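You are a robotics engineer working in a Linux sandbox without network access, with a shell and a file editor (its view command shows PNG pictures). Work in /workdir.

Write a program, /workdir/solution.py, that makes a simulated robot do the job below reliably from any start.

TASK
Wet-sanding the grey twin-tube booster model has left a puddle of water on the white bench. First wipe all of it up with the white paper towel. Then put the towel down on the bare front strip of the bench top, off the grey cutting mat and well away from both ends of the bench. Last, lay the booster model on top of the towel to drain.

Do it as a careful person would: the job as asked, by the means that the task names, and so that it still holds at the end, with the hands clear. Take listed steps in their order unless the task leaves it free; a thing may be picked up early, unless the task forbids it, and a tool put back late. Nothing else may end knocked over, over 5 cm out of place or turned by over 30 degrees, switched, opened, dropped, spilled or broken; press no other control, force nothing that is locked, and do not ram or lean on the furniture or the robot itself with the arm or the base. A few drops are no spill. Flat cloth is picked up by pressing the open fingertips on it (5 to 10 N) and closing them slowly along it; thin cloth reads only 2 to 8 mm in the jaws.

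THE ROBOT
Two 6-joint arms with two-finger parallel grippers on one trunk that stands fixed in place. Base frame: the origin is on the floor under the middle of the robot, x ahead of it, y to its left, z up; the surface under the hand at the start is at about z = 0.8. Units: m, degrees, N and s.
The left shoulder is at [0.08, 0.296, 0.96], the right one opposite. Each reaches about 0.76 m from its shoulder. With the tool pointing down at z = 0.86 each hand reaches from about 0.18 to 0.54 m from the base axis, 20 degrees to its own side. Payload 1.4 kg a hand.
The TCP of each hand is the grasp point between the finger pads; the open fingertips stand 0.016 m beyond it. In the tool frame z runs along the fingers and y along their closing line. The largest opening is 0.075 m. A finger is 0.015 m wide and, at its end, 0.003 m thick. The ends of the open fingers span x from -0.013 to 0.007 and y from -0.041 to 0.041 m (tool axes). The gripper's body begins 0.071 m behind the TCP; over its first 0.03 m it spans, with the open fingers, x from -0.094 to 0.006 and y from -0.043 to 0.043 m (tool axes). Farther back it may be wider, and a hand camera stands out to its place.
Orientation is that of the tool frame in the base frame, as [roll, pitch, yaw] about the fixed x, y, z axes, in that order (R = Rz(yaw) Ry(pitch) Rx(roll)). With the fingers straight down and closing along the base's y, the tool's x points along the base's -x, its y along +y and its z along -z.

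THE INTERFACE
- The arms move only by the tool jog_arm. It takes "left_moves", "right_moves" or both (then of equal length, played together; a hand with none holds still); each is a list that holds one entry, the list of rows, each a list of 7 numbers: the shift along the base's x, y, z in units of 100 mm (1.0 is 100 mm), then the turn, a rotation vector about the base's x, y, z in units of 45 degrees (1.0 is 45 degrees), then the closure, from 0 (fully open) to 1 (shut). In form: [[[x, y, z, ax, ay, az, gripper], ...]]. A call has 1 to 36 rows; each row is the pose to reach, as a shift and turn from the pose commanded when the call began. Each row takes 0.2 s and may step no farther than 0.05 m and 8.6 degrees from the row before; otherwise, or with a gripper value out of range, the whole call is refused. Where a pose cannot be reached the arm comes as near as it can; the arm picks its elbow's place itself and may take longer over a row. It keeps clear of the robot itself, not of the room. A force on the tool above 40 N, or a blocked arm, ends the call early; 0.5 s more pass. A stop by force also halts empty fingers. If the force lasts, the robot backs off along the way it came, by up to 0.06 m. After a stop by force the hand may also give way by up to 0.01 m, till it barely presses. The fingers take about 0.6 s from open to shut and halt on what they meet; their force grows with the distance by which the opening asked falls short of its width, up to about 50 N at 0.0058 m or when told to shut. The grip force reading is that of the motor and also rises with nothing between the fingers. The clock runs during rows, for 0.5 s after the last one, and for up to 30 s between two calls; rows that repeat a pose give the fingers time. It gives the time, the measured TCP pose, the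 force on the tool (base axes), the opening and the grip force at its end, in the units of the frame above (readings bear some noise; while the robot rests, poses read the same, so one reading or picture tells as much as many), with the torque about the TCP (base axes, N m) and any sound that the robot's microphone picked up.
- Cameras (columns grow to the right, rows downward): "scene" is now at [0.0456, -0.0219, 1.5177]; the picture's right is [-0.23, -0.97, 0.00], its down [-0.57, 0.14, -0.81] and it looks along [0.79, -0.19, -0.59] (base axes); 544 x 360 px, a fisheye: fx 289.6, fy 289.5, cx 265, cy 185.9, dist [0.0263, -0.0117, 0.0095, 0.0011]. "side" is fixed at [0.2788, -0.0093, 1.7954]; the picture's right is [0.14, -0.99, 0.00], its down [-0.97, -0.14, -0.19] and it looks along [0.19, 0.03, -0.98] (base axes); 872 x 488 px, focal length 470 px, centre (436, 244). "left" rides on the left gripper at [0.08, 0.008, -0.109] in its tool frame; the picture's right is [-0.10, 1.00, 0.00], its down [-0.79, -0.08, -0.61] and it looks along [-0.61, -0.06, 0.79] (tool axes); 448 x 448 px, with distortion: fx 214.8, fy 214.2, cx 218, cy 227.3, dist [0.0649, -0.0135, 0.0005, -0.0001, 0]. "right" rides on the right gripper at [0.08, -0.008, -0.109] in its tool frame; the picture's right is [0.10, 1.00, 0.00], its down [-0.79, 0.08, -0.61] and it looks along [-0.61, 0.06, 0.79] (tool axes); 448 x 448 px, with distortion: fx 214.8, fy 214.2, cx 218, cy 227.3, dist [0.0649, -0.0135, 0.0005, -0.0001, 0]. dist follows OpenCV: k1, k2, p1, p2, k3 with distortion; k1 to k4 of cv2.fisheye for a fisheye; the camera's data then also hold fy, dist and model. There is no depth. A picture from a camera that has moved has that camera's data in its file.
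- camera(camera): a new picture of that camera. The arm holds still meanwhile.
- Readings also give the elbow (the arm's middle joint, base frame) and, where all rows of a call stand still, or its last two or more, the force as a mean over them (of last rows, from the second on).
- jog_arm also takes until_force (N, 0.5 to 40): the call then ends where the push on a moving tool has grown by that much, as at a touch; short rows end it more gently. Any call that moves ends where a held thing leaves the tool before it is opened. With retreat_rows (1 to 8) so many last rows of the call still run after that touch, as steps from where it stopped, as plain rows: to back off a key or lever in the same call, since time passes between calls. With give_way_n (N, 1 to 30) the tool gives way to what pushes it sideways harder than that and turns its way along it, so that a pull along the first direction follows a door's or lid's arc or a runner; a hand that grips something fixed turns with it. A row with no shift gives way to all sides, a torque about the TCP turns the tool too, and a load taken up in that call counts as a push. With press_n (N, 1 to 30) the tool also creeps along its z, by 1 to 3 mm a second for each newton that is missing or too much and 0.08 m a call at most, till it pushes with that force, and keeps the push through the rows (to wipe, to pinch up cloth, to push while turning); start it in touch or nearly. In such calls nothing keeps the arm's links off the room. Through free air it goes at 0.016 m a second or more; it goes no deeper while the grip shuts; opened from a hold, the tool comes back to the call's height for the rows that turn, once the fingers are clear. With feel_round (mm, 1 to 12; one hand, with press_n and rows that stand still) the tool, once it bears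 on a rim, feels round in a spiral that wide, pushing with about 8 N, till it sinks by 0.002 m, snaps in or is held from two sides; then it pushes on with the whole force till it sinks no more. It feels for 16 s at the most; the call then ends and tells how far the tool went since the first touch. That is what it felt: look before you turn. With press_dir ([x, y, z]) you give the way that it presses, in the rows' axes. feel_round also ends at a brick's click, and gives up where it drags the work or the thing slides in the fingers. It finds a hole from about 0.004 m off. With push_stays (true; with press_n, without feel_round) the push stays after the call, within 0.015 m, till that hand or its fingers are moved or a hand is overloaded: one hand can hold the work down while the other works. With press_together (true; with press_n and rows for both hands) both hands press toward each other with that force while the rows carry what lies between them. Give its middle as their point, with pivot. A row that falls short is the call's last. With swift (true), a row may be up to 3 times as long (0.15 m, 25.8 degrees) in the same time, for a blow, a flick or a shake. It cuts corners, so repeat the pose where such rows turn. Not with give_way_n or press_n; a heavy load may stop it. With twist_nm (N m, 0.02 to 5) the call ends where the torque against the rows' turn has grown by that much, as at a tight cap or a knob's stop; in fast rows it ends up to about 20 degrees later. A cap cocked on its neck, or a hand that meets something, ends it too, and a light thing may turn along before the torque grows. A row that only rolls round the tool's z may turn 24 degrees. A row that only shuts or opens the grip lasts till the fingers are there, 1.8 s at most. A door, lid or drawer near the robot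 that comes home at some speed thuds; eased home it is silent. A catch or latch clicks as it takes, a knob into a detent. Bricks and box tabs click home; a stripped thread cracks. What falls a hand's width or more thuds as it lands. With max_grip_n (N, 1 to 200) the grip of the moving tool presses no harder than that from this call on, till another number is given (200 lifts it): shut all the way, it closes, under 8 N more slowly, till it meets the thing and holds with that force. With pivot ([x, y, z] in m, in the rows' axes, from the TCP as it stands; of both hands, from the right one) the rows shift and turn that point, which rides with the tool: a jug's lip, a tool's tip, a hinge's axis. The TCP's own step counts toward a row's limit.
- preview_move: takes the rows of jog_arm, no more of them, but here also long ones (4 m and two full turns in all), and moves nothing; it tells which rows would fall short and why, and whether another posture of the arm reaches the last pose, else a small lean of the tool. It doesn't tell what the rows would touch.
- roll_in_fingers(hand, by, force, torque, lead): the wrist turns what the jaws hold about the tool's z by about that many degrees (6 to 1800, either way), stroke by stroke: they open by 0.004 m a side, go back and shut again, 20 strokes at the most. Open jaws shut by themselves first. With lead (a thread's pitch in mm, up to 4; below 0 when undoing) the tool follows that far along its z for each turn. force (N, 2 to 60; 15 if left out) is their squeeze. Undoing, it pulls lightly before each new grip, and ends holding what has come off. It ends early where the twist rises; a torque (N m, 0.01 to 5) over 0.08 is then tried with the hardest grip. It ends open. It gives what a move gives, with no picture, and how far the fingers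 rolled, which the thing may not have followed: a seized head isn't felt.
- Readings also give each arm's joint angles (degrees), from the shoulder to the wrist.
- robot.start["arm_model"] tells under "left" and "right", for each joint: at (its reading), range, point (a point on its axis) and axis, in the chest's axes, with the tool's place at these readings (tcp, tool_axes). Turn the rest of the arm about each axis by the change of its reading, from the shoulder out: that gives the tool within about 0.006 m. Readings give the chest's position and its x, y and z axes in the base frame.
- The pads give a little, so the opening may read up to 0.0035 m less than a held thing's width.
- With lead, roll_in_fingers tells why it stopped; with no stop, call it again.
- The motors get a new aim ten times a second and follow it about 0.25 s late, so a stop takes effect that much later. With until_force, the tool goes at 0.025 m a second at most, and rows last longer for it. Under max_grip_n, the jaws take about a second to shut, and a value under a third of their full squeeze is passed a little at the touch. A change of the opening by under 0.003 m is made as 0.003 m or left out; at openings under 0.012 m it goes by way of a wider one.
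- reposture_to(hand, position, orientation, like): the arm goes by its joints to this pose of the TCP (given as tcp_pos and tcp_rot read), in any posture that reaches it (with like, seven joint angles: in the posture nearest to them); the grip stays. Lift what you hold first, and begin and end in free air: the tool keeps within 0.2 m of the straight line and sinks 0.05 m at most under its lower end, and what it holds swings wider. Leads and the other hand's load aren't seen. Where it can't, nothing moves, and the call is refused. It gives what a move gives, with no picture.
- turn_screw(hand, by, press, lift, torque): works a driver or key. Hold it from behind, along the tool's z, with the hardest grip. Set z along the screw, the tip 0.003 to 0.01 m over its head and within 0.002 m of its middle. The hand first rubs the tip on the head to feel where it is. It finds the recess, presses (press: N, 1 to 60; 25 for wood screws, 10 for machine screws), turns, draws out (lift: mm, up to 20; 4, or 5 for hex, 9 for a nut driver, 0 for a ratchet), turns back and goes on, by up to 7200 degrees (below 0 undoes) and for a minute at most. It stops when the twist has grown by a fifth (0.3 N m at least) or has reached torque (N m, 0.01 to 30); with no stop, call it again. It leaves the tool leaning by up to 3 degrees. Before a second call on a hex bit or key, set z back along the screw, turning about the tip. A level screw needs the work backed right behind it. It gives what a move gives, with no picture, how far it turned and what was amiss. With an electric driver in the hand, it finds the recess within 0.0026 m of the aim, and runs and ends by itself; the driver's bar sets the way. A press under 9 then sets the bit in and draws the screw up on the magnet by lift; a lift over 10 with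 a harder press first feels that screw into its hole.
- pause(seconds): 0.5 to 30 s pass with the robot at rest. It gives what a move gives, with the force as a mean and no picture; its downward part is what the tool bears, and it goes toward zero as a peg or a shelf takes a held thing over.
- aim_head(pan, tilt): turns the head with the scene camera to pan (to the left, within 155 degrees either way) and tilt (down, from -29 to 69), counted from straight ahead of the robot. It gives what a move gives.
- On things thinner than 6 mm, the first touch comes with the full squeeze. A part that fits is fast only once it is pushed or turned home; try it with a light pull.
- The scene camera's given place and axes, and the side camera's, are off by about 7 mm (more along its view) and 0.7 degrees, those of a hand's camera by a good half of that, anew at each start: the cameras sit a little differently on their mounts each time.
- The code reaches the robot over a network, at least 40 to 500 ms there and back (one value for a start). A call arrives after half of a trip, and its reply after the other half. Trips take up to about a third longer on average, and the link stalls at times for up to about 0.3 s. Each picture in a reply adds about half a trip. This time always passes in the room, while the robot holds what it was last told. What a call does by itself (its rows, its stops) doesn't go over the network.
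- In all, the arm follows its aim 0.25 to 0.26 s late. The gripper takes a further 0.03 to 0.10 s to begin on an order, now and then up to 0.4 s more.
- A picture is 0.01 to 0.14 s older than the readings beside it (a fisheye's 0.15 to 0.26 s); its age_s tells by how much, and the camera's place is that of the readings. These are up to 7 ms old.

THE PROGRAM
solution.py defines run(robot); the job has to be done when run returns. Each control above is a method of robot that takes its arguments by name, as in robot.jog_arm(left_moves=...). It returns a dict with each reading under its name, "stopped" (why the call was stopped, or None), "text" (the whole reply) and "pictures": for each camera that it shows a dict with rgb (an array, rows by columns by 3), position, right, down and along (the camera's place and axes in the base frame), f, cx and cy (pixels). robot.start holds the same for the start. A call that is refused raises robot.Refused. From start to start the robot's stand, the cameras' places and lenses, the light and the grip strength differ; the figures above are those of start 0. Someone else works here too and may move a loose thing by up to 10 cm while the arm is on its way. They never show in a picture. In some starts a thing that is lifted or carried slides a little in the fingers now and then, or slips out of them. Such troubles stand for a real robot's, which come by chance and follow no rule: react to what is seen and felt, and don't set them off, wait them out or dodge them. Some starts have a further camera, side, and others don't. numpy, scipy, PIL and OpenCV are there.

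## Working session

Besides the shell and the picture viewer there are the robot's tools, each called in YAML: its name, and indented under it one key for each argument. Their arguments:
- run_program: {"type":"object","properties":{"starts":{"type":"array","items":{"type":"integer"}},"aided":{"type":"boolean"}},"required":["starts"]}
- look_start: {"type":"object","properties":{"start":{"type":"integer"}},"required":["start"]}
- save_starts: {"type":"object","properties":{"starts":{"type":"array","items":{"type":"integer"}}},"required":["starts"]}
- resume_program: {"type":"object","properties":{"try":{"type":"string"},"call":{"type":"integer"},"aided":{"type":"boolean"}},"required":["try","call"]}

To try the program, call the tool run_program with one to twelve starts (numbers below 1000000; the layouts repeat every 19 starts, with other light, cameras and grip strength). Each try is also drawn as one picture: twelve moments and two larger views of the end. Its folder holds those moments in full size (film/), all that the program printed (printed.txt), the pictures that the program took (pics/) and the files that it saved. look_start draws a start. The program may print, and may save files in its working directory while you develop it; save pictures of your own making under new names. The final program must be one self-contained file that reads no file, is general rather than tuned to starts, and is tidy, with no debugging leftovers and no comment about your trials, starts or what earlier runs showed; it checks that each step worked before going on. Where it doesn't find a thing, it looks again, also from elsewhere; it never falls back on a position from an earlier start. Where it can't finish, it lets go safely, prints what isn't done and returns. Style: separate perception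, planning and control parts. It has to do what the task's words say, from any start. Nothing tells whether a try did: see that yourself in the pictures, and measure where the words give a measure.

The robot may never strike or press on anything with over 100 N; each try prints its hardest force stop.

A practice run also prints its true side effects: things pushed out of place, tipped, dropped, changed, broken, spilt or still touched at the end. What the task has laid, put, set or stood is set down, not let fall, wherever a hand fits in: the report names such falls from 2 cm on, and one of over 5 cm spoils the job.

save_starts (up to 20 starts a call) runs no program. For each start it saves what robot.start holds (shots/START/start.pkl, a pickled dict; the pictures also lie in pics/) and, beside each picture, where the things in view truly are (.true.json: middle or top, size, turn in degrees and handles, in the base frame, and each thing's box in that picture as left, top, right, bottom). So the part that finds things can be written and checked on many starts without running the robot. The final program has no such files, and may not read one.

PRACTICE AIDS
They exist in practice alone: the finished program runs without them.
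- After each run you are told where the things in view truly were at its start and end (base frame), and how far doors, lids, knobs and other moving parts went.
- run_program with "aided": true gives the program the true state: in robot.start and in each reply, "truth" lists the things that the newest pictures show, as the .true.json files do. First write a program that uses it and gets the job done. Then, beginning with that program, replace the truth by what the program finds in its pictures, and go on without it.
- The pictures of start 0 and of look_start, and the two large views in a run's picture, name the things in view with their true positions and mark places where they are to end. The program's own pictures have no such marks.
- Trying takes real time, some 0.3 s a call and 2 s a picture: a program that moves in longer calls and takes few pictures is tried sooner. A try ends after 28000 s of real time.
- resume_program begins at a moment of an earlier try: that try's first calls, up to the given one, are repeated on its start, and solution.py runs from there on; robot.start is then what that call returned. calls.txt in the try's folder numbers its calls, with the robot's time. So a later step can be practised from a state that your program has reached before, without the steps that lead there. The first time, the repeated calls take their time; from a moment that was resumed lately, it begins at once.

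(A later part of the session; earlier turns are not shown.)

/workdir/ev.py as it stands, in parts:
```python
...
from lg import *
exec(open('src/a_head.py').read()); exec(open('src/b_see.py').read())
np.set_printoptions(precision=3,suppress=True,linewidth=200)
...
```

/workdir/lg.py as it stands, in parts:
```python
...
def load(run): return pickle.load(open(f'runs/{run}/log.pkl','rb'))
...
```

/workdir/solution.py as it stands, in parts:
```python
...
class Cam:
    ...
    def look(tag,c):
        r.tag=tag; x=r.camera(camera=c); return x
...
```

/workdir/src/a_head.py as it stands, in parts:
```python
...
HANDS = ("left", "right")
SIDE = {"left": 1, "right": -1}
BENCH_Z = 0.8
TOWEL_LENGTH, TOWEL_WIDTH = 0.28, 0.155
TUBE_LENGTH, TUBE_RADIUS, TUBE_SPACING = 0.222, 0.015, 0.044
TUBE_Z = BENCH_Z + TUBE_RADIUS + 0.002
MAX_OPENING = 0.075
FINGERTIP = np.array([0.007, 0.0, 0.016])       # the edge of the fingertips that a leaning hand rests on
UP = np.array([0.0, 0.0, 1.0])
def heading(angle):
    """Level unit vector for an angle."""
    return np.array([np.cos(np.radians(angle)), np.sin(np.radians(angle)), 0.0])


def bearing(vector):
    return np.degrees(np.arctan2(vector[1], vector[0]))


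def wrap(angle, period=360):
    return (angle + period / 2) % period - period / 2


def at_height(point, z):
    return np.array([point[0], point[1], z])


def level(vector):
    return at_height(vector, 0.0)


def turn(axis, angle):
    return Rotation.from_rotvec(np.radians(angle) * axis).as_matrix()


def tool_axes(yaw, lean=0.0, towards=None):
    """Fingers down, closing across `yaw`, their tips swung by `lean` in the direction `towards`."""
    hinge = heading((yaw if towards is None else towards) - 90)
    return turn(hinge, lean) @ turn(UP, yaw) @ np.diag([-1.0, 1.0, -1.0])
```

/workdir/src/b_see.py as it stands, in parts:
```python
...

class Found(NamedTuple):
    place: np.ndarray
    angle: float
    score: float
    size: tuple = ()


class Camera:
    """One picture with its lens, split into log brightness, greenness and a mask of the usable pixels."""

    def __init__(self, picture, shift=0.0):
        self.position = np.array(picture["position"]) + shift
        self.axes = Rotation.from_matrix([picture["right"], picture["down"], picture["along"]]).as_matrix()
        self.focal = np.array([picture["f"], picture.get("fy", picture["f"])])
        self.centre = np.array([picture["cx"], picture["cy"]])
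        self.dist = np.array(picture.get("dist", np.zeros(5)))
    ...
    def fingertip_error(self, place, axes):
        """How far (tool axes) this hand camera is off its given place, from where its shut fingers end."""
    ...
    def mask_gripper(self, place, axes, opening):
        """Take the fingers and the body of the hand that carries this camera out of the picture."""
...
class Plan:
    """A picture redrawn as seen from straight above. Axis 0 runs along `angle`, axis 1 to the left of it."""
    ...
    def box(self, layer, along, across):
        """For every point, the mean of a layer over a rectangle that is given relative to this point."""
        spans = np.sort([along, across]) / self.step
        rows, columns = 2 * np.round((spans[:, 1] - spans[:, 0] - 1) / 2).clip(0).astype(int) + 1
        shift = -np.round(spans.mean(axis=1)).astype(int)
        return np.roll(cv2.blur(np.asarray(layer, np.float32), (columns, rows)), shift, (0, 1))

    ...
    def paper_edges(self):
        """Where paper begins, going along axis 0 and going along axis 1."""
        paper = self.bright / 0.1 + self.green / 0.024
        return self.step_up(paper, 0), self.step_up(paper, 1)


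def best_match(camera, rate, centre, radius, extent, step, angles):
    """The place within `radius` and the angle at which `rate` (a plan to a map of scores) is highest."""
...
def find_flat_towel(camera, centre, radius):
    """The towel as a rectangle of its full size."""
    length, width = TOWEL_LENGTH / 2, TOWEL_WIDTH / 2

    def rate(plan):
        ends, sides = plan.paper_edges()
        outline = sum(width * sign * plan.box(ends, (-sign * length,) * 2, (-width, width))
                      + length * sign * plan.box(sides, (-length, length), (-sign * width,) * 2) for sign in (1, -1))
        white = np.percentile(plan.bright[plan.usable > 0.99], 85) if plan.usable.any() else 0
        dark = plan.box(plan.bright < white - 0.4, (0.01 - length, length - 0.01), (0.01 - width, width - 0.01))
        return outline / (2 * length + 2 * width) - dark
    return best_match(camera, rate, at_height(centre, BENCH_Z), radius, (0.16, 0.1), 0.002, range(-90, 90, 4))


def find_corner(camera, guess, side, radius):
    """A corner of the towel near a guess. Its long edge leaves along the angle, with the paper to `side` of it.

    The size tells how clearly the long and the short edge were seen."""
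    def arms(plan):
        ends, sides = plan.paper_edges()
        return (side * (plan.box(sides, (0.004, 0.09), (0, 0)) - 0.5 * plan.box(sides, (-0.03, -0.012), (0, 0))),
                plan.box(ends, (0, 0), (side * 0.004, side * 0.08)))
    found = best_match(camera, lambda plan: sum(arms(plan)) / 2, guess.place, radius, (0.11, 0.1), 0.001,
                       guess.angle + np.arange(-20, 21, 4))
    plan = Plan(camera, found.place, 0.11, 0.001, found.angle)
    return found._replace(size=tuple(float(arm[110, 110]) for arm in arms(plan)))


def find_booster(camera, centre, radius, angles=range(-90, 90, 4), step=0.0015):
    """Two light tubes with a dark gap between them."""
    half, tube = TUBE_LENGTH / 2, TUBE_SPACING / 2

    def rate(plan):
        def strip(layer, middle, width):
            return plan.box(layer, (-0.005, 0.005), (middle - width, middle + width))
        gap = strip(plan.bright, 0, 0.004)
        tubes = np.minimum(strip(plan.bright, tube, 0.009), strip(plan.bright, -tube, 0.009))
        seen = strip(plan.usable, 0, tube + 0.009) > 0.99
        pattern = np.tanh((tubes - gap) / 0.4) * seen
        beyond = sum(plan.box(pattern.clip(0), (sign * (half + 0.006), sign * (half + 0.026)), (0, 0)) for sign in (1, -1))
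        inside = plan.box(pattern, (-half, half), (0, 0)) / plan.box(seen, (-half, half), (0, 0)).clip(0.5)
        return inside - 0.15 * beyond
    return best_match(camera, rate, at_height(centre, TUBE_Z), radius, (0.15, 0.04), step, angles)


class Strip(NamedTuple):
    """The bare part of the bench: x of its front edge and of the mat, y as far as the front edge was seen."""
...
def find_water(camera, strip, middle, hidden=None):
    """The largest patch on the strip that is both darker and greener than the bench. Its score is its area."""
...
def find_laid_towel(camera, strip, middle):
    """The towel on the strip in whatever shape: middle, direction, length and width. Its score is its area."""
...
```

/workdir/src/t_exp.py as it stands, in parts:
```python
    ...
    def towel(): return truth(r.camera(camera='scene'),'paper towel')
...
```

```bash
cd /workdir && python - <<'EOF'
s=open('src/b_see.py').read()
s=s.replace('''class Found(NamedTuple):
    place: np.ndarray
    angle: float
    score: float
    size: tuple = ()
''','''class Found(NamedTuple):
    """Something seen on the bench. `size` runs along and across `angle`."""
    place: np.ndarray
    angle: float
    score: float = 0.0
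    size: tuple = ()

    def offset(self, points):
        """How far points lie along and across from here."""
        return (points - self.place) @ heading(self.angle), (points - self.place) @ heading(self.angle + 90)

    def covers(self, points, margin):
        along, across = self.offset(points)
        return (abs(along) < self.size[0] / 2 + margin) & (abs(across) < self.size[1] / 2 + margin)
''')
s=s.replace('''    return best_match(camera, rate, at_height(centre, BENCH_Z), radius, (0.16, 0.1), 0.002, range(-90, 90, 4))
''','''    found = best_match(camera, rate, at_height(centre, BENCH_Z), radius, (0.16, 0.1), 0.002, range(-90, 90, 4))
    return found._replace(size=(TOWEL_LENGTH, TOWEL_WIDTH))
''')
old=s[s.index("def find_corner"):s.index("def find_booster")]
new='''def find_corner(camera, guess, side, radius):
    """A corner of the towel near a guess. Its long edge leaves along the angle, with the paper to `side` of it.

    An edge that lies in a washed-out part of the picture is taken from the guess, and the score is then 0."""
    def edges(plan):
        ends, sides = plan.paper_edges()
        long = plan.box(side * sides, (0.004, 0.08), (0, 0)) - 0.5 * plan.box(side * sides, (-0.03, -0.012), (0, 0))
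        return long, plan.box(ends, (0, 0), (side * 0.004, side * 0.07))

    def rate(plan):
        long, short = edges(plan)
        return (long + short + np.minimum(long, short)) / 3
    found = best_match(camera, rate, guess.place, radius, (0.1, 0.09), 0.001, guess.angle + np.arange(-20, 21, 4))
    long, short = (float(edge[100, 100]) for edge in edges(Plan(camera, found.place, 0.1, 0.001, found.angle)))
    if min(long, short) > CLEAR_EDGE:
        return found
    if Plan(camera, guess.place, 0.04, 0.002).washed_out.mean() < 0.25:
        return None
    if long < CLEAR_EDGE or abs(wrap(found.angle - guess.angle)) > 12:
        return guess._replace(score=0.0)
    return Found(found.place + found.offset(guess.place)[0] * heading(found.angle), found.angle)


'''
s=s.replace(old,new)
s=s.replace('''class Found(NamedTuple):''','''CLEAR_EDGE, CLEAR_TOWEL, CLEAR_BOOSTER = 0.3, 0.45, 0.75     # the least scores that count as seen


class Found(NamedTuple):''',1)
s+='''class Sight:
    """Takes the pictures, and keeps what has been learnt about how each camera is off its given place."""

    def __init__(self, robot, arms):
        self.robot, self.arms = robot, arms
        self.shifts = {name: np.zeros(3) for name in ("scene", "side") if name in robot.start["pictures"]}
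        self.mounts = {hand: np.zeros(3) for hand in HANDS}
        self.pictures = {}

    def take(self, name):
        return self.robot.camera(camera=name)["pictures"][name]

    def overhead(self):
        self.pictures = {name: self.take(name) for name in self.shifts}
        return [Camera(picture, self.shifts[name]) for name, picture in self.pictures.items()]

    def from_hand(self, hand):
        place, axes = self.arms.pose(hand)
        camera = Camera(self.take(hand), axes @ self.mounts[hand])
        camera.mask_gripper(place, axes, self.arms.opening(hand))
        return camera

    def align_hand(self, hand):
        """With the fingers shut above the white bench: make the camera see them where they are."""
        self.mounts[hand] = Camera(self.take(hand)).fingertip_error(*self.arms.pose(hand))

    def align_overhead(self, corner, side):
        """Make the overhead cameras see a corner of the towel where a hand has seen it from close by."""
        for name, picture in self.pictures.items():
            seen = find_corner(Camera(picture), corner, side, 0.035)
            if seen and seen.score:
                self.shifts[name] = corner.place - seen.place


'''
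open('src/b_see.py','w').write(s)
EOF
cat > src/c_plan.py <<'EOF'
# ---------------------------------------------------------------- planning

SHOULDER = {hand: np.array([0.06, 0.3 * SIDE[hand], 0.96]) for hand in HANDS}
PARK = {hand: (np.array([0.25, 0.45 * SIDE[hand], 1.0]), tool_axes(0)) for hand in HANDS}
PINCH_OPENING = 0.05
PINCH_DEPTH, PINCH_INSET = 0.018, 0.031         # of the fingertips' middle, from the short and the long edge
TOW_Z = BENCH_Z + 0.028
TRAIL, TRAIL_SKEW = 0.215, 21                   # a towed sheet turns about a point this far from its pinched corner
HANG = 0.11                                     # of the towel below the fingers
STRETCH_AXES = {"left": tool_axes(-80, 12, -30), "right": tool_axes(80, 31, 52)}


def corner_for(hand, towel):
    """The corner on this hand's side of the long edge that faces the robot (or will, once the towel is turned)."""
    angle, (length, width) = wrap(towel.angle - 45, 180) + 45, towel.size
    place = towel.place + SIDE[hand] * length / 2 * heading(angle) + width / 2 * heading(angle + 90)
    return Found(place, wrap(angle + 180 * (hand == "left")))


def towel_from(hand, tip, angle):
    """Where a flat towel lies that this hand has pinched, if its long edge leaves the hand along `angle`."""
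    middle = (tip + (TOWEL_LENGTH / 2 - PINCH_DEPTH) * heading(angle)
              + SIDE[hand] * (TOWEL_WIDTH / 2 - PINCH_INSET) * heading(angle + 90))
    return Found(at_height(middle, BENCH_Z), angle, size=(TOWEL_LENGTH, TOWEL_WIDTH))


def pinch_pose(hand, corner, lean):
    """Both fingertips on the paper, closing across the long edge. A corner that was only guessed gets more room."""
    room = 0.0 if corner.score else 0.008
    tip = (corner.place + (PINCH_DEPTH + room) * heading(corner.angle)
           + SIDE[hand] * (PINCH_INSET + room / 2) * heading(corner.angle + 90))
    axes = tool_axes(corner.angle, lean)
    return tip - axes @ FINGERTIP, axes


def tow_path(start, angle, strip):
    """A way for the right hand that leaves the towel flat along the strip, its far end in reach of the left hand.

    The sheet follows like a trailer: it is drawn off the mat, swung round its axle, and backed up if need be.
    Returns the poses and the direction of the long edge at the end."""
    place, trail = at_height(start, TOW_Z), angle - TRAIL_SKEW
    axle, poses = place + TRAIL * heading(trail), []
    if angle < 60:
        near = max(strip.front + 0.02, 0.21)
        stops = [np.array([(start[0] + near) / 2, start[1] - 0.035, TOW_Z]), np.array([near, start[1] - 0.055, TOW_Z])]
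        poses += [(stops[0], tool_axes(angle + 15, 12)), (stops[1], tool_axes(angle + 35))]
        for point in np.concatenate([np.linspace(place, stops[0]), np.linspace(*stops)]):
            trail = bearing(axle - point)
            axle = point + TRAIL * heading(trail)
        poses += [(axle - TRAIL * heading(t), tool_axes(max(t + 20, angle + 35), 4)) for t in np.linspace(trail, 70, 6)[1:]]
        place, trail = poses[-1][0], 70
    free = corner_for("left", towel_from("right", place, trail + TRAIL_SKEW))
    back_up = np.clip(-0.045 - free.place[1], 0, 0.1)
    poses.append((place + back_up * heading(trail), tool_axes(min(trail + 18, 90), 8)))
    return poses, trail + TRAIL_SKEW


class Stroke(NamedTuple):
    """A move of the stretched towel: x, y and height of the point between the two hands' fingertips."""
    points: list
    speed: float
    soak: float = 0.0


def wipe_outward(water, strip):
    """Lay the towel down before the water, draw it over it away from the robot, and lift it clear."""
    def x(offset):
        return np.clip(water.place[0] + offset, strip.front + 0.05, strip.back - 0.02)
    y = water.place[1] + 0.029
    return [Stroke([(x(-0.12), y, HANG + 0.04)], 0.12),
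            Stroke([(x(-0.12), y, HANG + 0.01), (x(-0.015), y, 0.003)], 0.05),
            Stroke([(x(0.065), y, 0.003)], 0.02, soak=6),
            Stroke([(x(0.12), y, 0.003)], 0.02),
            Stroke([(x(0.11), y, 0.08), (x(0.085), y, HANG + 0.04)], 0.04)]


def wipe_back(water, strip):
    """Draw a drier part of the towel back over the same spot. It ends spread on the strip, well off the mat."""
    y, far = water.place[1] - 0.056, strip.back - 0.036
    end = np.clip(water.place[0] - 0.105, strip.front + 0.07, strip.back - 0.2)
    return [Stroke([(far, y, HANG + 0.035)], 0.05),
            Stroke([(far, y, HANG + 0.005), (far - 0.1, y, 0.003)], 0.05),
            Stroke([((far - 0.1 + end) / 2, y, 0.003)], 0.02),
            Stroke([(end, y, 0.003)], 0.02)]


def stretch_poses(points, span):
    return {hand: [(np.array([x, y + SIDE[hand] * span / 2, BENCH_Z + height]) - axes @ FINGERTIP, axes)
                   for x, y, height in points] for hand, axes in STRETCH_AXES.items()}


def tube_grasp(booster, lean, way_round):
    """The left hand's fingers round the middle of the nearer tube, leaning away from the shoulder."""
    outward = bearing(booster.place - SHOULDER["left"])
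    across = outward + wrap(booster.angle + 90 - outward, 180)
    axes = tool_axes(across + 90 * way_round, lean, across)
    return booster.place - TUBE_SPACING / 2 * heading(across) - (0.003 + lean / 4000) * axes[:, 2], axes


def set_down_poses(grasp, booster, towel):
    """Poses of the hand that lay the booster lengthwise on the middle of the towel, the smaller turn first."""
    place, axes = grasp
    least = wrap(towel.angle - booster.angle, 180)
    return [(at_height(towel.place, TUBE_Z) + turn(UP, by) @ (place - booster.place), turn(UP, by) @ axes)
            for by in (least, wrap(least + 180))]


def lies_on(booster, towel):
    """Both tubes rest on the towel over nearly their whole length."""
    feet = [booster.place + along * heading(booster.angle) + across * heading(booster.angle + 90)
            for along in (-0.4 * TUBE_LENGTH, 0.4 * TUBE_LENGTH) for across in (-TUBE_SPACING / 2, TUBE_SPACING / 2)]
    return bool(towel.covers(np.array(feet), 0.002).all())


def well_placed(towel, strip):
    """On the bare strip, off the mat and far from where the bench's front edge ends."""
    along, across = (size / 2 * heading(towel.angle + by) for size, by in zip(towel.size, (0, 90)))
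    reach_x, reach_y, _ = abs(along) + abs(across)
    x, y, _ = towel.place
    return (strip.front < x - reach_x and x + reach_x < strip.back
            and strip.right + 0.2 < y - reach_y and y + reach_y < strip.left - 0.2)


EOF
cat > src/d_do.py <<'EOF'
# ---------------------------------------------------------------- control

class Unfinished(Exception):
    """The job can't go on; the text says why."""


class Arms:
    """Moves the hands through poses given in the base frame, and keeps the latest readings."""

    def __init__(self, robot):
        self.robot, self.state = robot, robot.start
        self.aim = {hand: self.pose(hand) for hand in HANDS}
        self.width = {hand: self.opening(hand) for hand in HANDS}

    def pose(self, hand):
        return (np.array(self.state[hand + "_tcp_pos"]),
                Rotation.from_euler("xyz", self.state[hand + "_tcp_rot"], degrees=True).as_matrix())

    def tip(self, hand):
        place, axes = self.pose(hand)
        return place + axes @ FINGERTIP

    def opening(self, hand):
        return self.state[hand + "_opening"]

    def holds_paper(self, hand):
        return self.width[hand] == 0 and self.opening(hand) > 0.0002

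    def rows(self, hand, path):
        start, start_axes = self.aim[hand]
        return [[[*((place - start) * 10).tolist(),
                  *(Rotation.from_matrix(axes @ start_axes.T).as_rotvec(degrees=True) / 45).tolist(),
                  float(np.clip(1 - width / MAX_OPENING, 0, 1))] for place, axes, width in path]]

    def can_reach(self, hand, *poses):
        """Whether the hand gets through these poses, and through the last with a little reach to spare."""
        place, axes = poses[-1]
        beyond = place + 0.012 * heading(bearing(place - SHOULDER[hand]))
        path = [(*pose, self.width[hand]) for pose in (*poses, (beyond, axes))]
        return "short" not in self.robot.preview_move(**{hand + "_moves": self.rows(hand, path)})["text"]

    def play(self, paths, **options):
        """Run rows of (place, axes, opening). False if they were cut short."""
        for first in range(0, max(map(len, paths.values())), 36):
            parts = {hand: path[first:first + 36] for hand, path in paths.items()}
            self.state = self.robot.jog_arm(**{hand + "_moves": self.rows(hand, part) for hand, part in parts.items()},
                                            **options)
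            cut_short = self.state["stopped"] or "out of reach" in self.state["text"]
            for hand, part in parts.items():
                self.aim[hand], self.width[hand] = self.pose(hand) if cut_short else part[-1][:2], part[-1][2]
            if cut_short:
                return False
        return True

    def move(self, ways, speed, opening=None, **options):
        """Take each hand through its list of poses in straight lines, all hands in step."""
        paths = {hand: [] for hand in ways}
        here = {hand: self.aim[hand] for hand in ways}
        for goals in zip(*ways.values()):
            legs = {hand: (place - here[hand][0], Rotation.from_matrix(axes @ here[hand][1].T).as_rotvec())
                    for hand, (place, axes) in zip(ways, goals)}
            count = int(np.ceil(max(max(np.linalg.norm(shift) / (0.2 * speed), np.degrees(np.linalg.norm(spin)) / 7, 1)
                                    for shift, spin in legs.values())))
            for hand, (shift, spin) in legs.items():
                (place, axes), width = here[hand], self.width[hand] if opening is None else opening
                paths[hand] += [(place + shift * part, Rotation.from_rotvec(spin * part).as_matrix() @ axes, width)
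                                for part in np.arange(1, count + 1) / count]
                here[hand] = paths[hand][-1][:2]
        return self.play(paths, **options)

    def close_in(self, hand, place, axes, speed, opening=None):
        """A short last move, aimed off by as much as the soft arm now stands beside its aim."""
        lag = level(self.pose(hand)[0] - self.aim[hand][0])
        return self.move({hand: [(place - lag.clip(-0.012, 0.012), axes)]}, speed, opening)

    def fingers(self, hands, openings, **options):
        return self.play({hand: [(*self.aim[hand], width) for width in openings] for hand in hands}, **options)

    def wait(self, seconds):
        self.state = self.robot.pause(seconds=seconds)

    def park(self, *hands):
        """Straight up and out of the cameras' way, with the fingers shut once they are clear."""
        rise = {hand: [(at_height(self.aim[hand][0], max(self.aim[hand][0][2], BENCH_Z + 0.09)), self.aim[hand][1])]
                for hand in hands}
        if any(self.pose(hand)[0][2] < BENCH_Z + 0.07 for hand in hands):
            self.move(rise, 0.12)
        for _ in range(2):
            if self.move({hand: [PARK[hand]] for hand in hands}, 0.22, 0.0, max_grip_n=200):
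                break

    def level_fingers(self, hand, press):
        """Roll a pressing hand until the torque says that both fingertips bear the load."""
        place, axes = self.aim[hand]
        hinge = np.cross(axes[:, 1], UP)
        roll, step, before = 0.0, 1.0, 0.0
        for _ in range(10):
            share = np.dot(self.state[hand + "_torque"], hinge) / (press["press_n"] * self.width[hand] / 2)
            step /= 2 if share * before < 0 else 1
            if abs(share) < 0.45 or step < 0.2:
                break
            roll, before = roll + step * np.sign(share), share
            self.play({hand: [(place, turn(hinge, -roll) @ axes, self.width[hand])] * 2}, **press)

    def pinch_up(self, hand, place, axes):
        """Press the open fingertips on the paper, close them along it and lift a little."""
        self.close_in(hand, place + 0.014 * UP, axes, 0.08, PINCH_OPENING)
        forward = heading(bearing(-axes[:, 0]))
        # A straight push makes the soft arm creep outward, so it slants back a little.
        press = {"press_n": 9, "press_dir": (-UP - 0.25 * forward).tolist()}
        self.fingers([hand], [PINCH_OPENING] * 12, **press)
        self.level_fingers(hand, press)
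        self.fingers([hand], np.linspace(PINCH_OPENING, 0, 9)[1:], **press)
        self.move({hand: [(self.aim[hand][0] + 0.05 * UP, axes)]}, 0.08)
        self.aim[hand] = self.pose(hand)[0] + 0.005 * UP, axes
        return self.holds_paper(hand)


class Job:
    """The three steps, each checked by sight or feel and tried again where it didn't work."""

    def __init__(self, robot):
        self.robot = robot
        self.arms = Arms(robot)
        self.sight = Sight(robot, self.arms)
        self.strip = self.water = self.towel = None
        self.misses = 0
        self.to_do = ["wiping up the water", "putting the towel down on the front strip", "laying the booster on the towel"]

    def do(self):
        self.get_ready()
        self.dry_the_bench()
        del self.to_do[0]
        if well_placed(self.towel, self.strip):
            del self.to_do[0]
        self.move_booster()
        del self.to_do[-1]

    def get_ready(self):
        self.arms.park(*HANDS)
        for hand in HANDS:
            self.sight.align_hand(hand)
        for tilt in (52, 44, 62):
            self.arms.state = self.robot.aim_head(pan=0, tilt=tilt)
            self.strip = strongest(map(find_strip, self.sight.overhead()))
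            if self.strip:
                return
        raise Unfinished("the bench's front edge and the mat were not seen")

    def search(self, find, place, enough):
        """The best that the overhead cameras find; failing that, what a free hand's camera finds from above."""
        found = strongest(map(find, self.sight.overhead()), enough)
        for hand in sorted(HANDS, key=lambda hand: -SIDE[hand] * place[1]):
            if not found and not self.arms.holds_paper(hand):
                self.arms.move({hand: [lookout_pose(hand, place)]}, 0.2)
                found = strongest([find(self.sight.from_hand(hand))], enough)
                self.arms.park(hand)
        return found

    def strip_middle(self, y=0.0):
        return np.array([(self.strip.front + self.strip.back) / 2, y, BENCH_Z])

    # ---- the towel

    def dry_the_bench(self):
        for _ in range(16):
            holders = [hand for hand in HANDS if self.arms.holds_paper(hand)]
            if not holders:
                self.take_first_corner()
            elif len(holders) == 1:
                self.take_second_corner(*holders)
            elif not self.wipe():
                self.recover_towel()
            elif self.put_towel_down():
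                return
        raise Unfinished("the towel could not be kept in both hands until the bench was dry")

    def find_towel(self):
        """Flat as it lay at first, or in any shape once it has been on the strip."""
        if self.towel:
            y = self.towel.place[1]
            found = self.search(lambda camera: find_laid_towel(camera, self.strip, y), self.towel.place, 0.012)
            if found:
                return found
        centre = np.array([self.strip.back, 0.0, BENCH_Z])
        for place in (centre + [0.05, -0.12, 0], centre + [0.05, 0.2, 0]):
            found = self.search(lambda camera: find_flat_towel(camera, centre, 0.38), place, CLEAR_TOWEL)
            if found:
                return found
        raise Unfinished("the towel was not found")

    def take_first_corner(self):
        corner = self.pinch("right", corner_for("right", self.find_towel()))
        if corner:
            poses, angle = tow_path(self.arms.pose("right")[0], corner.angle, self.strip)
            if not self.arms.move({"right": poses}, 0.09) and self.arms.holds_paper("right"):
                here = self.arms.pose("right")[0]
                passed = np.argmin([np.linalg.norm(place - here) for place, _ in poses[:-1]] + [np.inf])
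                self.arms.move({"right": poses[passed + 1:] or poses}, 0.09)
            self.towel = towel_from("right", self.arms.tip("right"), angle)
        if not self.arms.holds_paper("right"):
            self.arms.park("right")

    def take_second_corner(self, holder):
        hand = HANDS[1 - HANDS.index(holder)]
        if not self.water:
            self.find_puddle()
        guess, cameras = corner_for(hand, self.towel), self.sight.overhead()
        corner = strongest((find_corner(camera, guess, SIDE[hand], 0.07) for camera in cameras), CLEAR_EDGE)
        if not corner:
            shape = strongest((find_laid_towel(camera, self.strip, guess.place[1]) for camera in cameras), 0.012)
            corner = corner_for(hand, shape) if shape and self.misses else guess
        if not self.pinch(hand, corner._replace(score=0.0)):
            self.arms.park(hand)

    def find_puddle(self):
        self.strip = strongest(map(find_strip, self.sight.overhead())) or self.strip
        for y in (0.1, 0.35, -0.3):
            self.water = self.search(
                lambda camera: find_water(camera, self.strip, y, lambda points: self.towel.covers(points, 0.04)),
                self.strip_middle(y), 8e-4)
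            if self.water:
                return
        raise Unfinished("the puddle was not found")

    def pinch(self, hand, corner):
        """Home in on a corner with the hand's camera and pinch it up. Returns the corner if the paper is held."""
        self.misses += 1
        for lean in (20, 28, 36):
            place, axes = pinch_pose(hand, corner, lean)
            if self.arms.can_reach(hand, (place + 0.09 * UP, axes), (place, axes)):
                break
        for height, radius, speed in ((0.095, 0.055, 0.2), (0.045, 0.025, 0.1)):
            place, axes = pinch_pose(hand, corner, lean)
            self.arms.move({hand: [(place + height * UP, axes)]}, speed)
            seen = find_corner(self.sight.from_hand(hand), corner, SIDE[hand], radius)
            if not seen and self.misses < 3:        # it may have been moved; a crumpled towel shows no clear corner
                return None
            corner = seen or corner
        if corner.score:
            self.sight.align_overhead(corner, SIDE[hand])
        if not self.arms.pinch_up(hand, *pinch_pose(hand, corner, lean)):
            return None
        self.misses = 0
        return corner

    def wipe(self):
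        """Draw the stretched towel over the water and back. False if a hand has lost it."""
        def apart():
            return np.linalg.norm(level(self.arms.tip("left") - self.arms.tip("right")))

        def follow(strokes):
            nonlocal span
            for stroke in strokes:
                self.arms.move(stretch_poses(stroke.points, span), stroke.speed)
                span = min(span + 0.7 * (taut - apart()), taut + 0.02)
                if not all(map(self.arms.holds_paper, HANDS)):
                    return False
                if stroke.soak:
                    self.arms.wait(stroke.soak)
            return True
        taut = apart() - 0.002
        span = taut - 0.004
        x, y, _ = (self.arms.tip("left") + self.arms.tip("right")) / 2
        if not follow([Stroke([(x, y, HANG + 0.04)], 0.08)] + wipe_outward(self.water, self.strip)):
            return False
        rest = strongest((find_water(camera, self.strip, self.water.place[1], lambda points: ~self.water.covers(points, 0.03))
                          for camera in self.sight.overhead()), max(0.4 * self.water.score, 4e-4))
        return (not rest or follow(wipe_outward(rest, self.strip))) and follow(wipe_back(self.water, self.strip))

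    def recover_towel(self):
        """After a slip: the empty hand withdraws, and the other lowers the towel, drawing it out along the strip."""
        x, y, _ = (self.arms.tip("left") + self.arms.tip("right")) / 2
        self.towel = Found(np.array([x, y, BENCH_Z]), 90.0, size=(TOWEL_LENGTH, TOWEL_WIDTH))
        self.arms.park(*[hand for hand in HANDS if not self.arms.holds_paper(hand)])
        for hand in filter(self.arms.holds_paper, HANDS):
            y = np.clip(SIDE[hand] * self.arms.tip(hand)[1] + 0.15, 0.2, 0.38) * SIDE[hand]
            self.arms.move({hand: [(np.array([self.strip.front + 0.12, y, TOW_Z]), tool_axes(-85 * SIDE[hand], 10))]}, 0.08)
            self.towel = towel_from(hand, self.arms.tip(hand), -90 * SIDE[hand])

    def put_towel_down(self):
        """Let go where the last stroke ended, and look. True if no water is left."""
        tips = [self.arms.tip(hand) for hand in HANDS]
        felt = Found(at_height(np.mean(tips, axis=0) + [0.045, 0, 0], BENCH_Z), 90.0,
                     size=(np.linalg.norm(tips[0] - tips[1]) + 2 * PINCH_DEPTH, 0.095))
        self.arms.fingers(HANDS, [0.01, 0.02, 0.03, 0.03])
        self.arms.park(*HANDS)
        cameras = self.sight.overhead()
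        shapes = [find_laid_towel(camera, self.strip, felt.place[1]) for camera in cameras]
        self.towel = strongest(shape for shape in shapes if shape and shape.size[0] > 0.85 * felt.size[0]) or felt

        def hidden(points):
            return self.towel.covers(points, 0.025) | ~self.water.covers(points, 0.14)
        if not strongest((find_water(camera, self.strip, felt.place[1], hidden) for camera in cameras), 2e-4):
            return True
        self.arms.move({"left": [lookout_pose("left", self.water.place)]}, 0.2)
        rest = strongest([find_water(self.sight.from_hand("left"), self.strip, felt.place[1], hidden)], 2e-4)
        self.arms.park("left")
        self.water = rest or self.water
        return not rest

    # ---- the booster

    def move_booster(self):
        place = np.array([self.strip.back, self.towel.place[1], BENCH_Z])
        for _ in range(6):
            booster = self.search(lambda camera: find_booster(camera, place, 0.33), place, CLEAR_BOOSTER)
            if not booster:
                raise Unfinished("the booster was not found")
            if lies_on(booster, self.towel):
                return
            held = self.grasp(booster)
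            if held:
                self.set_down(*held)
            self.release()
        raise Unfinished("the booster did not end up on the towel")

    def holds_tube(self):
        return self.arms.width["left"] == 0 and abs(self.arms.opening("left") - 2 * TUBE_RADIUS) < 0.006

    def grasp(self, booster):
        """Home in on the booster with the left hand's camera and grip a tube. Returns grasp and booster if held."""
        for choice in [(lean, way_round) for lean in (20, 28, 36) for way_round in (-1, 1)]:
            place, axes = tube_grasp(booster, *choice)
            if self.arms.can_reach("left", (place - 0.1 * axes[:, 2], axes), (place, axes)):
                break
        else:
            raise Unfinished("the booster lies out of reach")
        for back, radius, speed in ((0.1, 0.04, 0.2), (0.04, 0.02, 0.08)):
            self.arms.move({"left": [(place - back * axes[:, 2], axes)]}, speed, 0.044)
            seen = find_booster(self.sight.from_hand("left"), booster.place, radius,
                                booster.angle + np.arange(-12, 13, 4), 0.001)
            if seen.score < CLEAR_BOOSTER:
                return None
            booster = Found(seen.place + seen.offset(booster.place)[0] * heading(seen.angle), seen.angle)
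            place, axes = tube_grasp(booster, *choice)
        sag = (self.arms.aim["left"][0] - self.arms.pose("left")[0])[2]
        self.arms.close_in("left", place + np.clip(sag, -0.01, 0.01) * UP, axes, 0.03)
        self.arms.fingers(["left"], [0] * 7, max_grip_n=15)
        return ((place, axes), booster) if self.holds_tube() else None

    def set_down(self, grasp, booster):
        """Carry the booster low over the bench and lower it until it rests on the towel."""
        clear = 0.045 * UP
        self.arms.move({"left": [(grasp[0] + clear + 0.01 * UP, grasp[1])]}, 0.06)
        for place, axes in set_down_poses(grasp, booster, self.towel):
            if self.arms.can_reach("left", (place + clear, axes), (place, axes)):
                break
        if self.holds_tube():
            self.arms.move({"left": [(place + clear, axes)]}, 0.1)
        if self.holds_tube():
            self.arms.close_in("left", place - 0.01 * UP, axes, 0.025)

    def release(self):
        """Open just clear of the tube, draw the fingers out along their length and park."""
        self.arms.fingers(["left"], [0.036, 0.042, 0.042, 0.042])
        place, axes = self.arms.aim["left"]
        self.arms.move({"left": [(place - 0.07 * axes[:, 2], axes)]}, 0.06)
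        self.arms.park("left")

    def let_go(self):
        """Lower whatever is still held onto the bench, open the hands and take them away."""
        for hand in HANDS:
            if self.arms.holds_paper(hand):
                place, axes = self.arms.aim[hand]
                self.arms.move({hand: [(at_height(place, TOW_Z), axes)]}, 0.05)
                self.arms.fingers([hand], [0.044] * 4)
        self.arms.park(*HANDS)


def run(robot):
    job = Job(robot)
    try:
        job.do()
    except (Unfinished, robot.Refused) as trouble:
        print("Stopped:", trouble)
        try:
            job.let_go()
        except robot.Refused as refusal:
            print("The hands could not be cleared:", refusal)
    print("Not done: " + "; ".join(job.to_do) if job.to_do else "Done.")
EOF
python - <<'EOF'
s=open('/workdir/src/b_see.py').read()
s=s.replace('''class Camera:''','''def strongest(findings, enough=0.0):
    """The finding with the highest score, if any reaches `enough`."""
    return max((found for found in findings if found and found.score >= enough),
               key=lambda found: found.score, default=None)


class Camera:''',1)
open('/workdir/src/b_see.py','w').write(s)
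s=open('/workdir/src/c_plan.py').read()
s=s.replace('''def corner_for(''','''def lookout_pose(hand, place):
    """A pose from which this hand's camera overlooks a place, or as near to it as the arm gets."""
    away = level(place - SHOULDER[hand])
    angle = bearing(away)
    return at_height(SHOULDER[hand] + np.clip(np.linalg.norm(away), 0.25, 0.5) * heading(angle), 1.0), tool_axes(angle, 10)


def corner_for(''',1)
open('/workdir/src/c_plan.py','w').write(s)
EOF
cat > src/z_dev.py <<'EOF'


import pickle as _pk, time as _tm
np.set_printoptions(precision=3, suppress=True, linewidth=200)
class _Log:
    def __init__(s, r):
        s._r = r; s.start = r.start; s.Refused = r.Refused
        if DEV.get('noside'): s.start = dict(r.start); s.start['pictures'] = {k: v for k, v in r.start['pictures'].items() if k != 'side'}
        s.log = [('start', {}, r.start)]; s.tag = ''; s.notes = []; s.clock = 0
    def __getattr__(s, n):
        f = getattr(s._r, n)
        def g(**k):
            r = f(**k); s.log.append((s.tag, n, r)); s.clock = r.get('clock', s.clock) if isinstance(r, dict) else s.clock
            if n == 'jog_arm' and (r['stopped'] or 'out of reach' in r['text']): s.note('CUT', r['stopped'], [x for x in r['text'].split('\n') if 'out of reach' in x])
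            return r
        return g
    def note(s, *a): s.notes.append(' '.join(map(str, (len(s.log) - 1, s.clock, s.tag, *a))))
def _fmt(x):
    if isinstance(x, Found): return '(%.3f,%.3f) a%.0f s%.3g %s' % (*x.place[:2], x.angle, x.score, np.round(x.size, 3))
    if isinstance(x, Strip): return str(np.round(x, 3))
    if isinstance(x, tuple): return '...'
    return str(x)
_run = run
def run(robot):
    r = _Log(robot); t0 = _tm.time(); G = globals()
    def spy(name):
        f = G[name]
        def g(c, *a, **k):
            x = f(c, *a, **k); r.note(name, {544: 'scene', 872: 'side'}.get(c.bright.shape[1], 'hand'), _fmt(x)); return x
        G[name] = g
    for n in 'find_flat_towel find_corner find_booster find_strip find_water find_laid_towel'.split(): spy(n)
    counts = {}
    def trace(C, name):
        f = getattr(C, name)
        def g(self, *a, **k):
            old = r.tag; r.tag = name; counts[name] = counts.get(name, 0) + 1
            if 'pre_' + name in G: G['pre_' + name](self, r, counts[name], *a)
            x = f(self, *a, **k)
            r.note('->', a[0] if a and isinstance(a[0], str) else '', _fmt(x))
            if 'post_' + name in G: G['post_' + name](self, r, counts[name], *a)
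            r.tag = old; return x
        setattr(C, name, g)
    for n in 'get_ready take_first_corner take_second_corner pinch find_puddle wipe recover_towel put_towel_down move_booster grasp set_down release'.split(): trace(Job, n)
    trace(Arms, 'pinch_up'); trace(Arms, 'level_fingers')
    try: _run(r)
    finally:
        _pk.dump(r.log, open('log.pkl', 'wb')); open('notes.txt', 'w').write('\n'.join(r.notes) + '\n')
        print({k: v for k, v in counts.items() if v != {'pinch': 2, 'pinch_up': 2, 'level_fingers': 2}.get(k, 1)}, 'cuts', sum('CUT' in n for n in r.notes), 'real', round(_tm.time() - t0))
def post_get_ready(j, r, n): r.note('mounts', {h: (v * 1000).round() for h, v in j.sight.mounts.items()})
def post_put_towel_down(j, r, n):
    r.note('shifts', {h: (v * 1000).round() for h, v in j.sight.shifts.items()}, 'towel', _fmt(j.towel))
    if DEV.get('inspect'):
        r.tag = 'inspect'; j.arms.move({'left': [(np.array([0.39, j.water.place[1], 0.95]), tool_axes(-20, 10))]}, 0.2); r.camera(camera='left'); j.arms.park('left')
EOF
cat > mk2.sh <<'EOF'
cat src/a_head.py src/b_see.py src/c_plan.py src/d_do.py > final.py
if [ "$1" = final ]; then cp final.py solution.py; else (cat final.py src/z_dev.py; [ -n "$2" ] && cat src/$2.py; echo "DEV=dict($1)") > solution.py; fi
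python -m pyflakes final.py 2>/dev/null; python -c "import ast;ast.parse(open('solution.py').read())"
EOF
sh mk2.sh "inspect=1"; wc -l final.py
python - <<'EOF'
exec(open('/workdir/final.py').read())
np.set_printoptions(precision=3,suppress=True)
R=tool_axes(-90,20); print(np.cross(R[:,1],UP),heading(-90))
poses,a=tow_path(np.array([0.48,-0.12,0.83]),3.5,Strip(0.195,0.506,-1,1,1)); print([p for p,_ in poses],a, corner_for('left',towel_from('right',poses[-1][0],a)))
EOF
```

```text
854 final.py
[ 0. -1.  0.] [ 0. -1.  0.]
[array([ 0.347, -0.155,  0.828]), array([ 0.215, -0.175,  0.828]), array([ 0.223, -0.225,  0.828]), array([ 0.243, -0.271,  0.828]), array([ 0.273, -0.312,  0.828]), array([ 0.311, -0.345,  0.828]), array([ 0.356, -0.368,  0.828]), array([ 0.377, -0.31 ,  0.828])] 91 Found(place=array([ 0.342, -0.049,  0.8  ]), angle=-89.0, score=0.0, size=())
```

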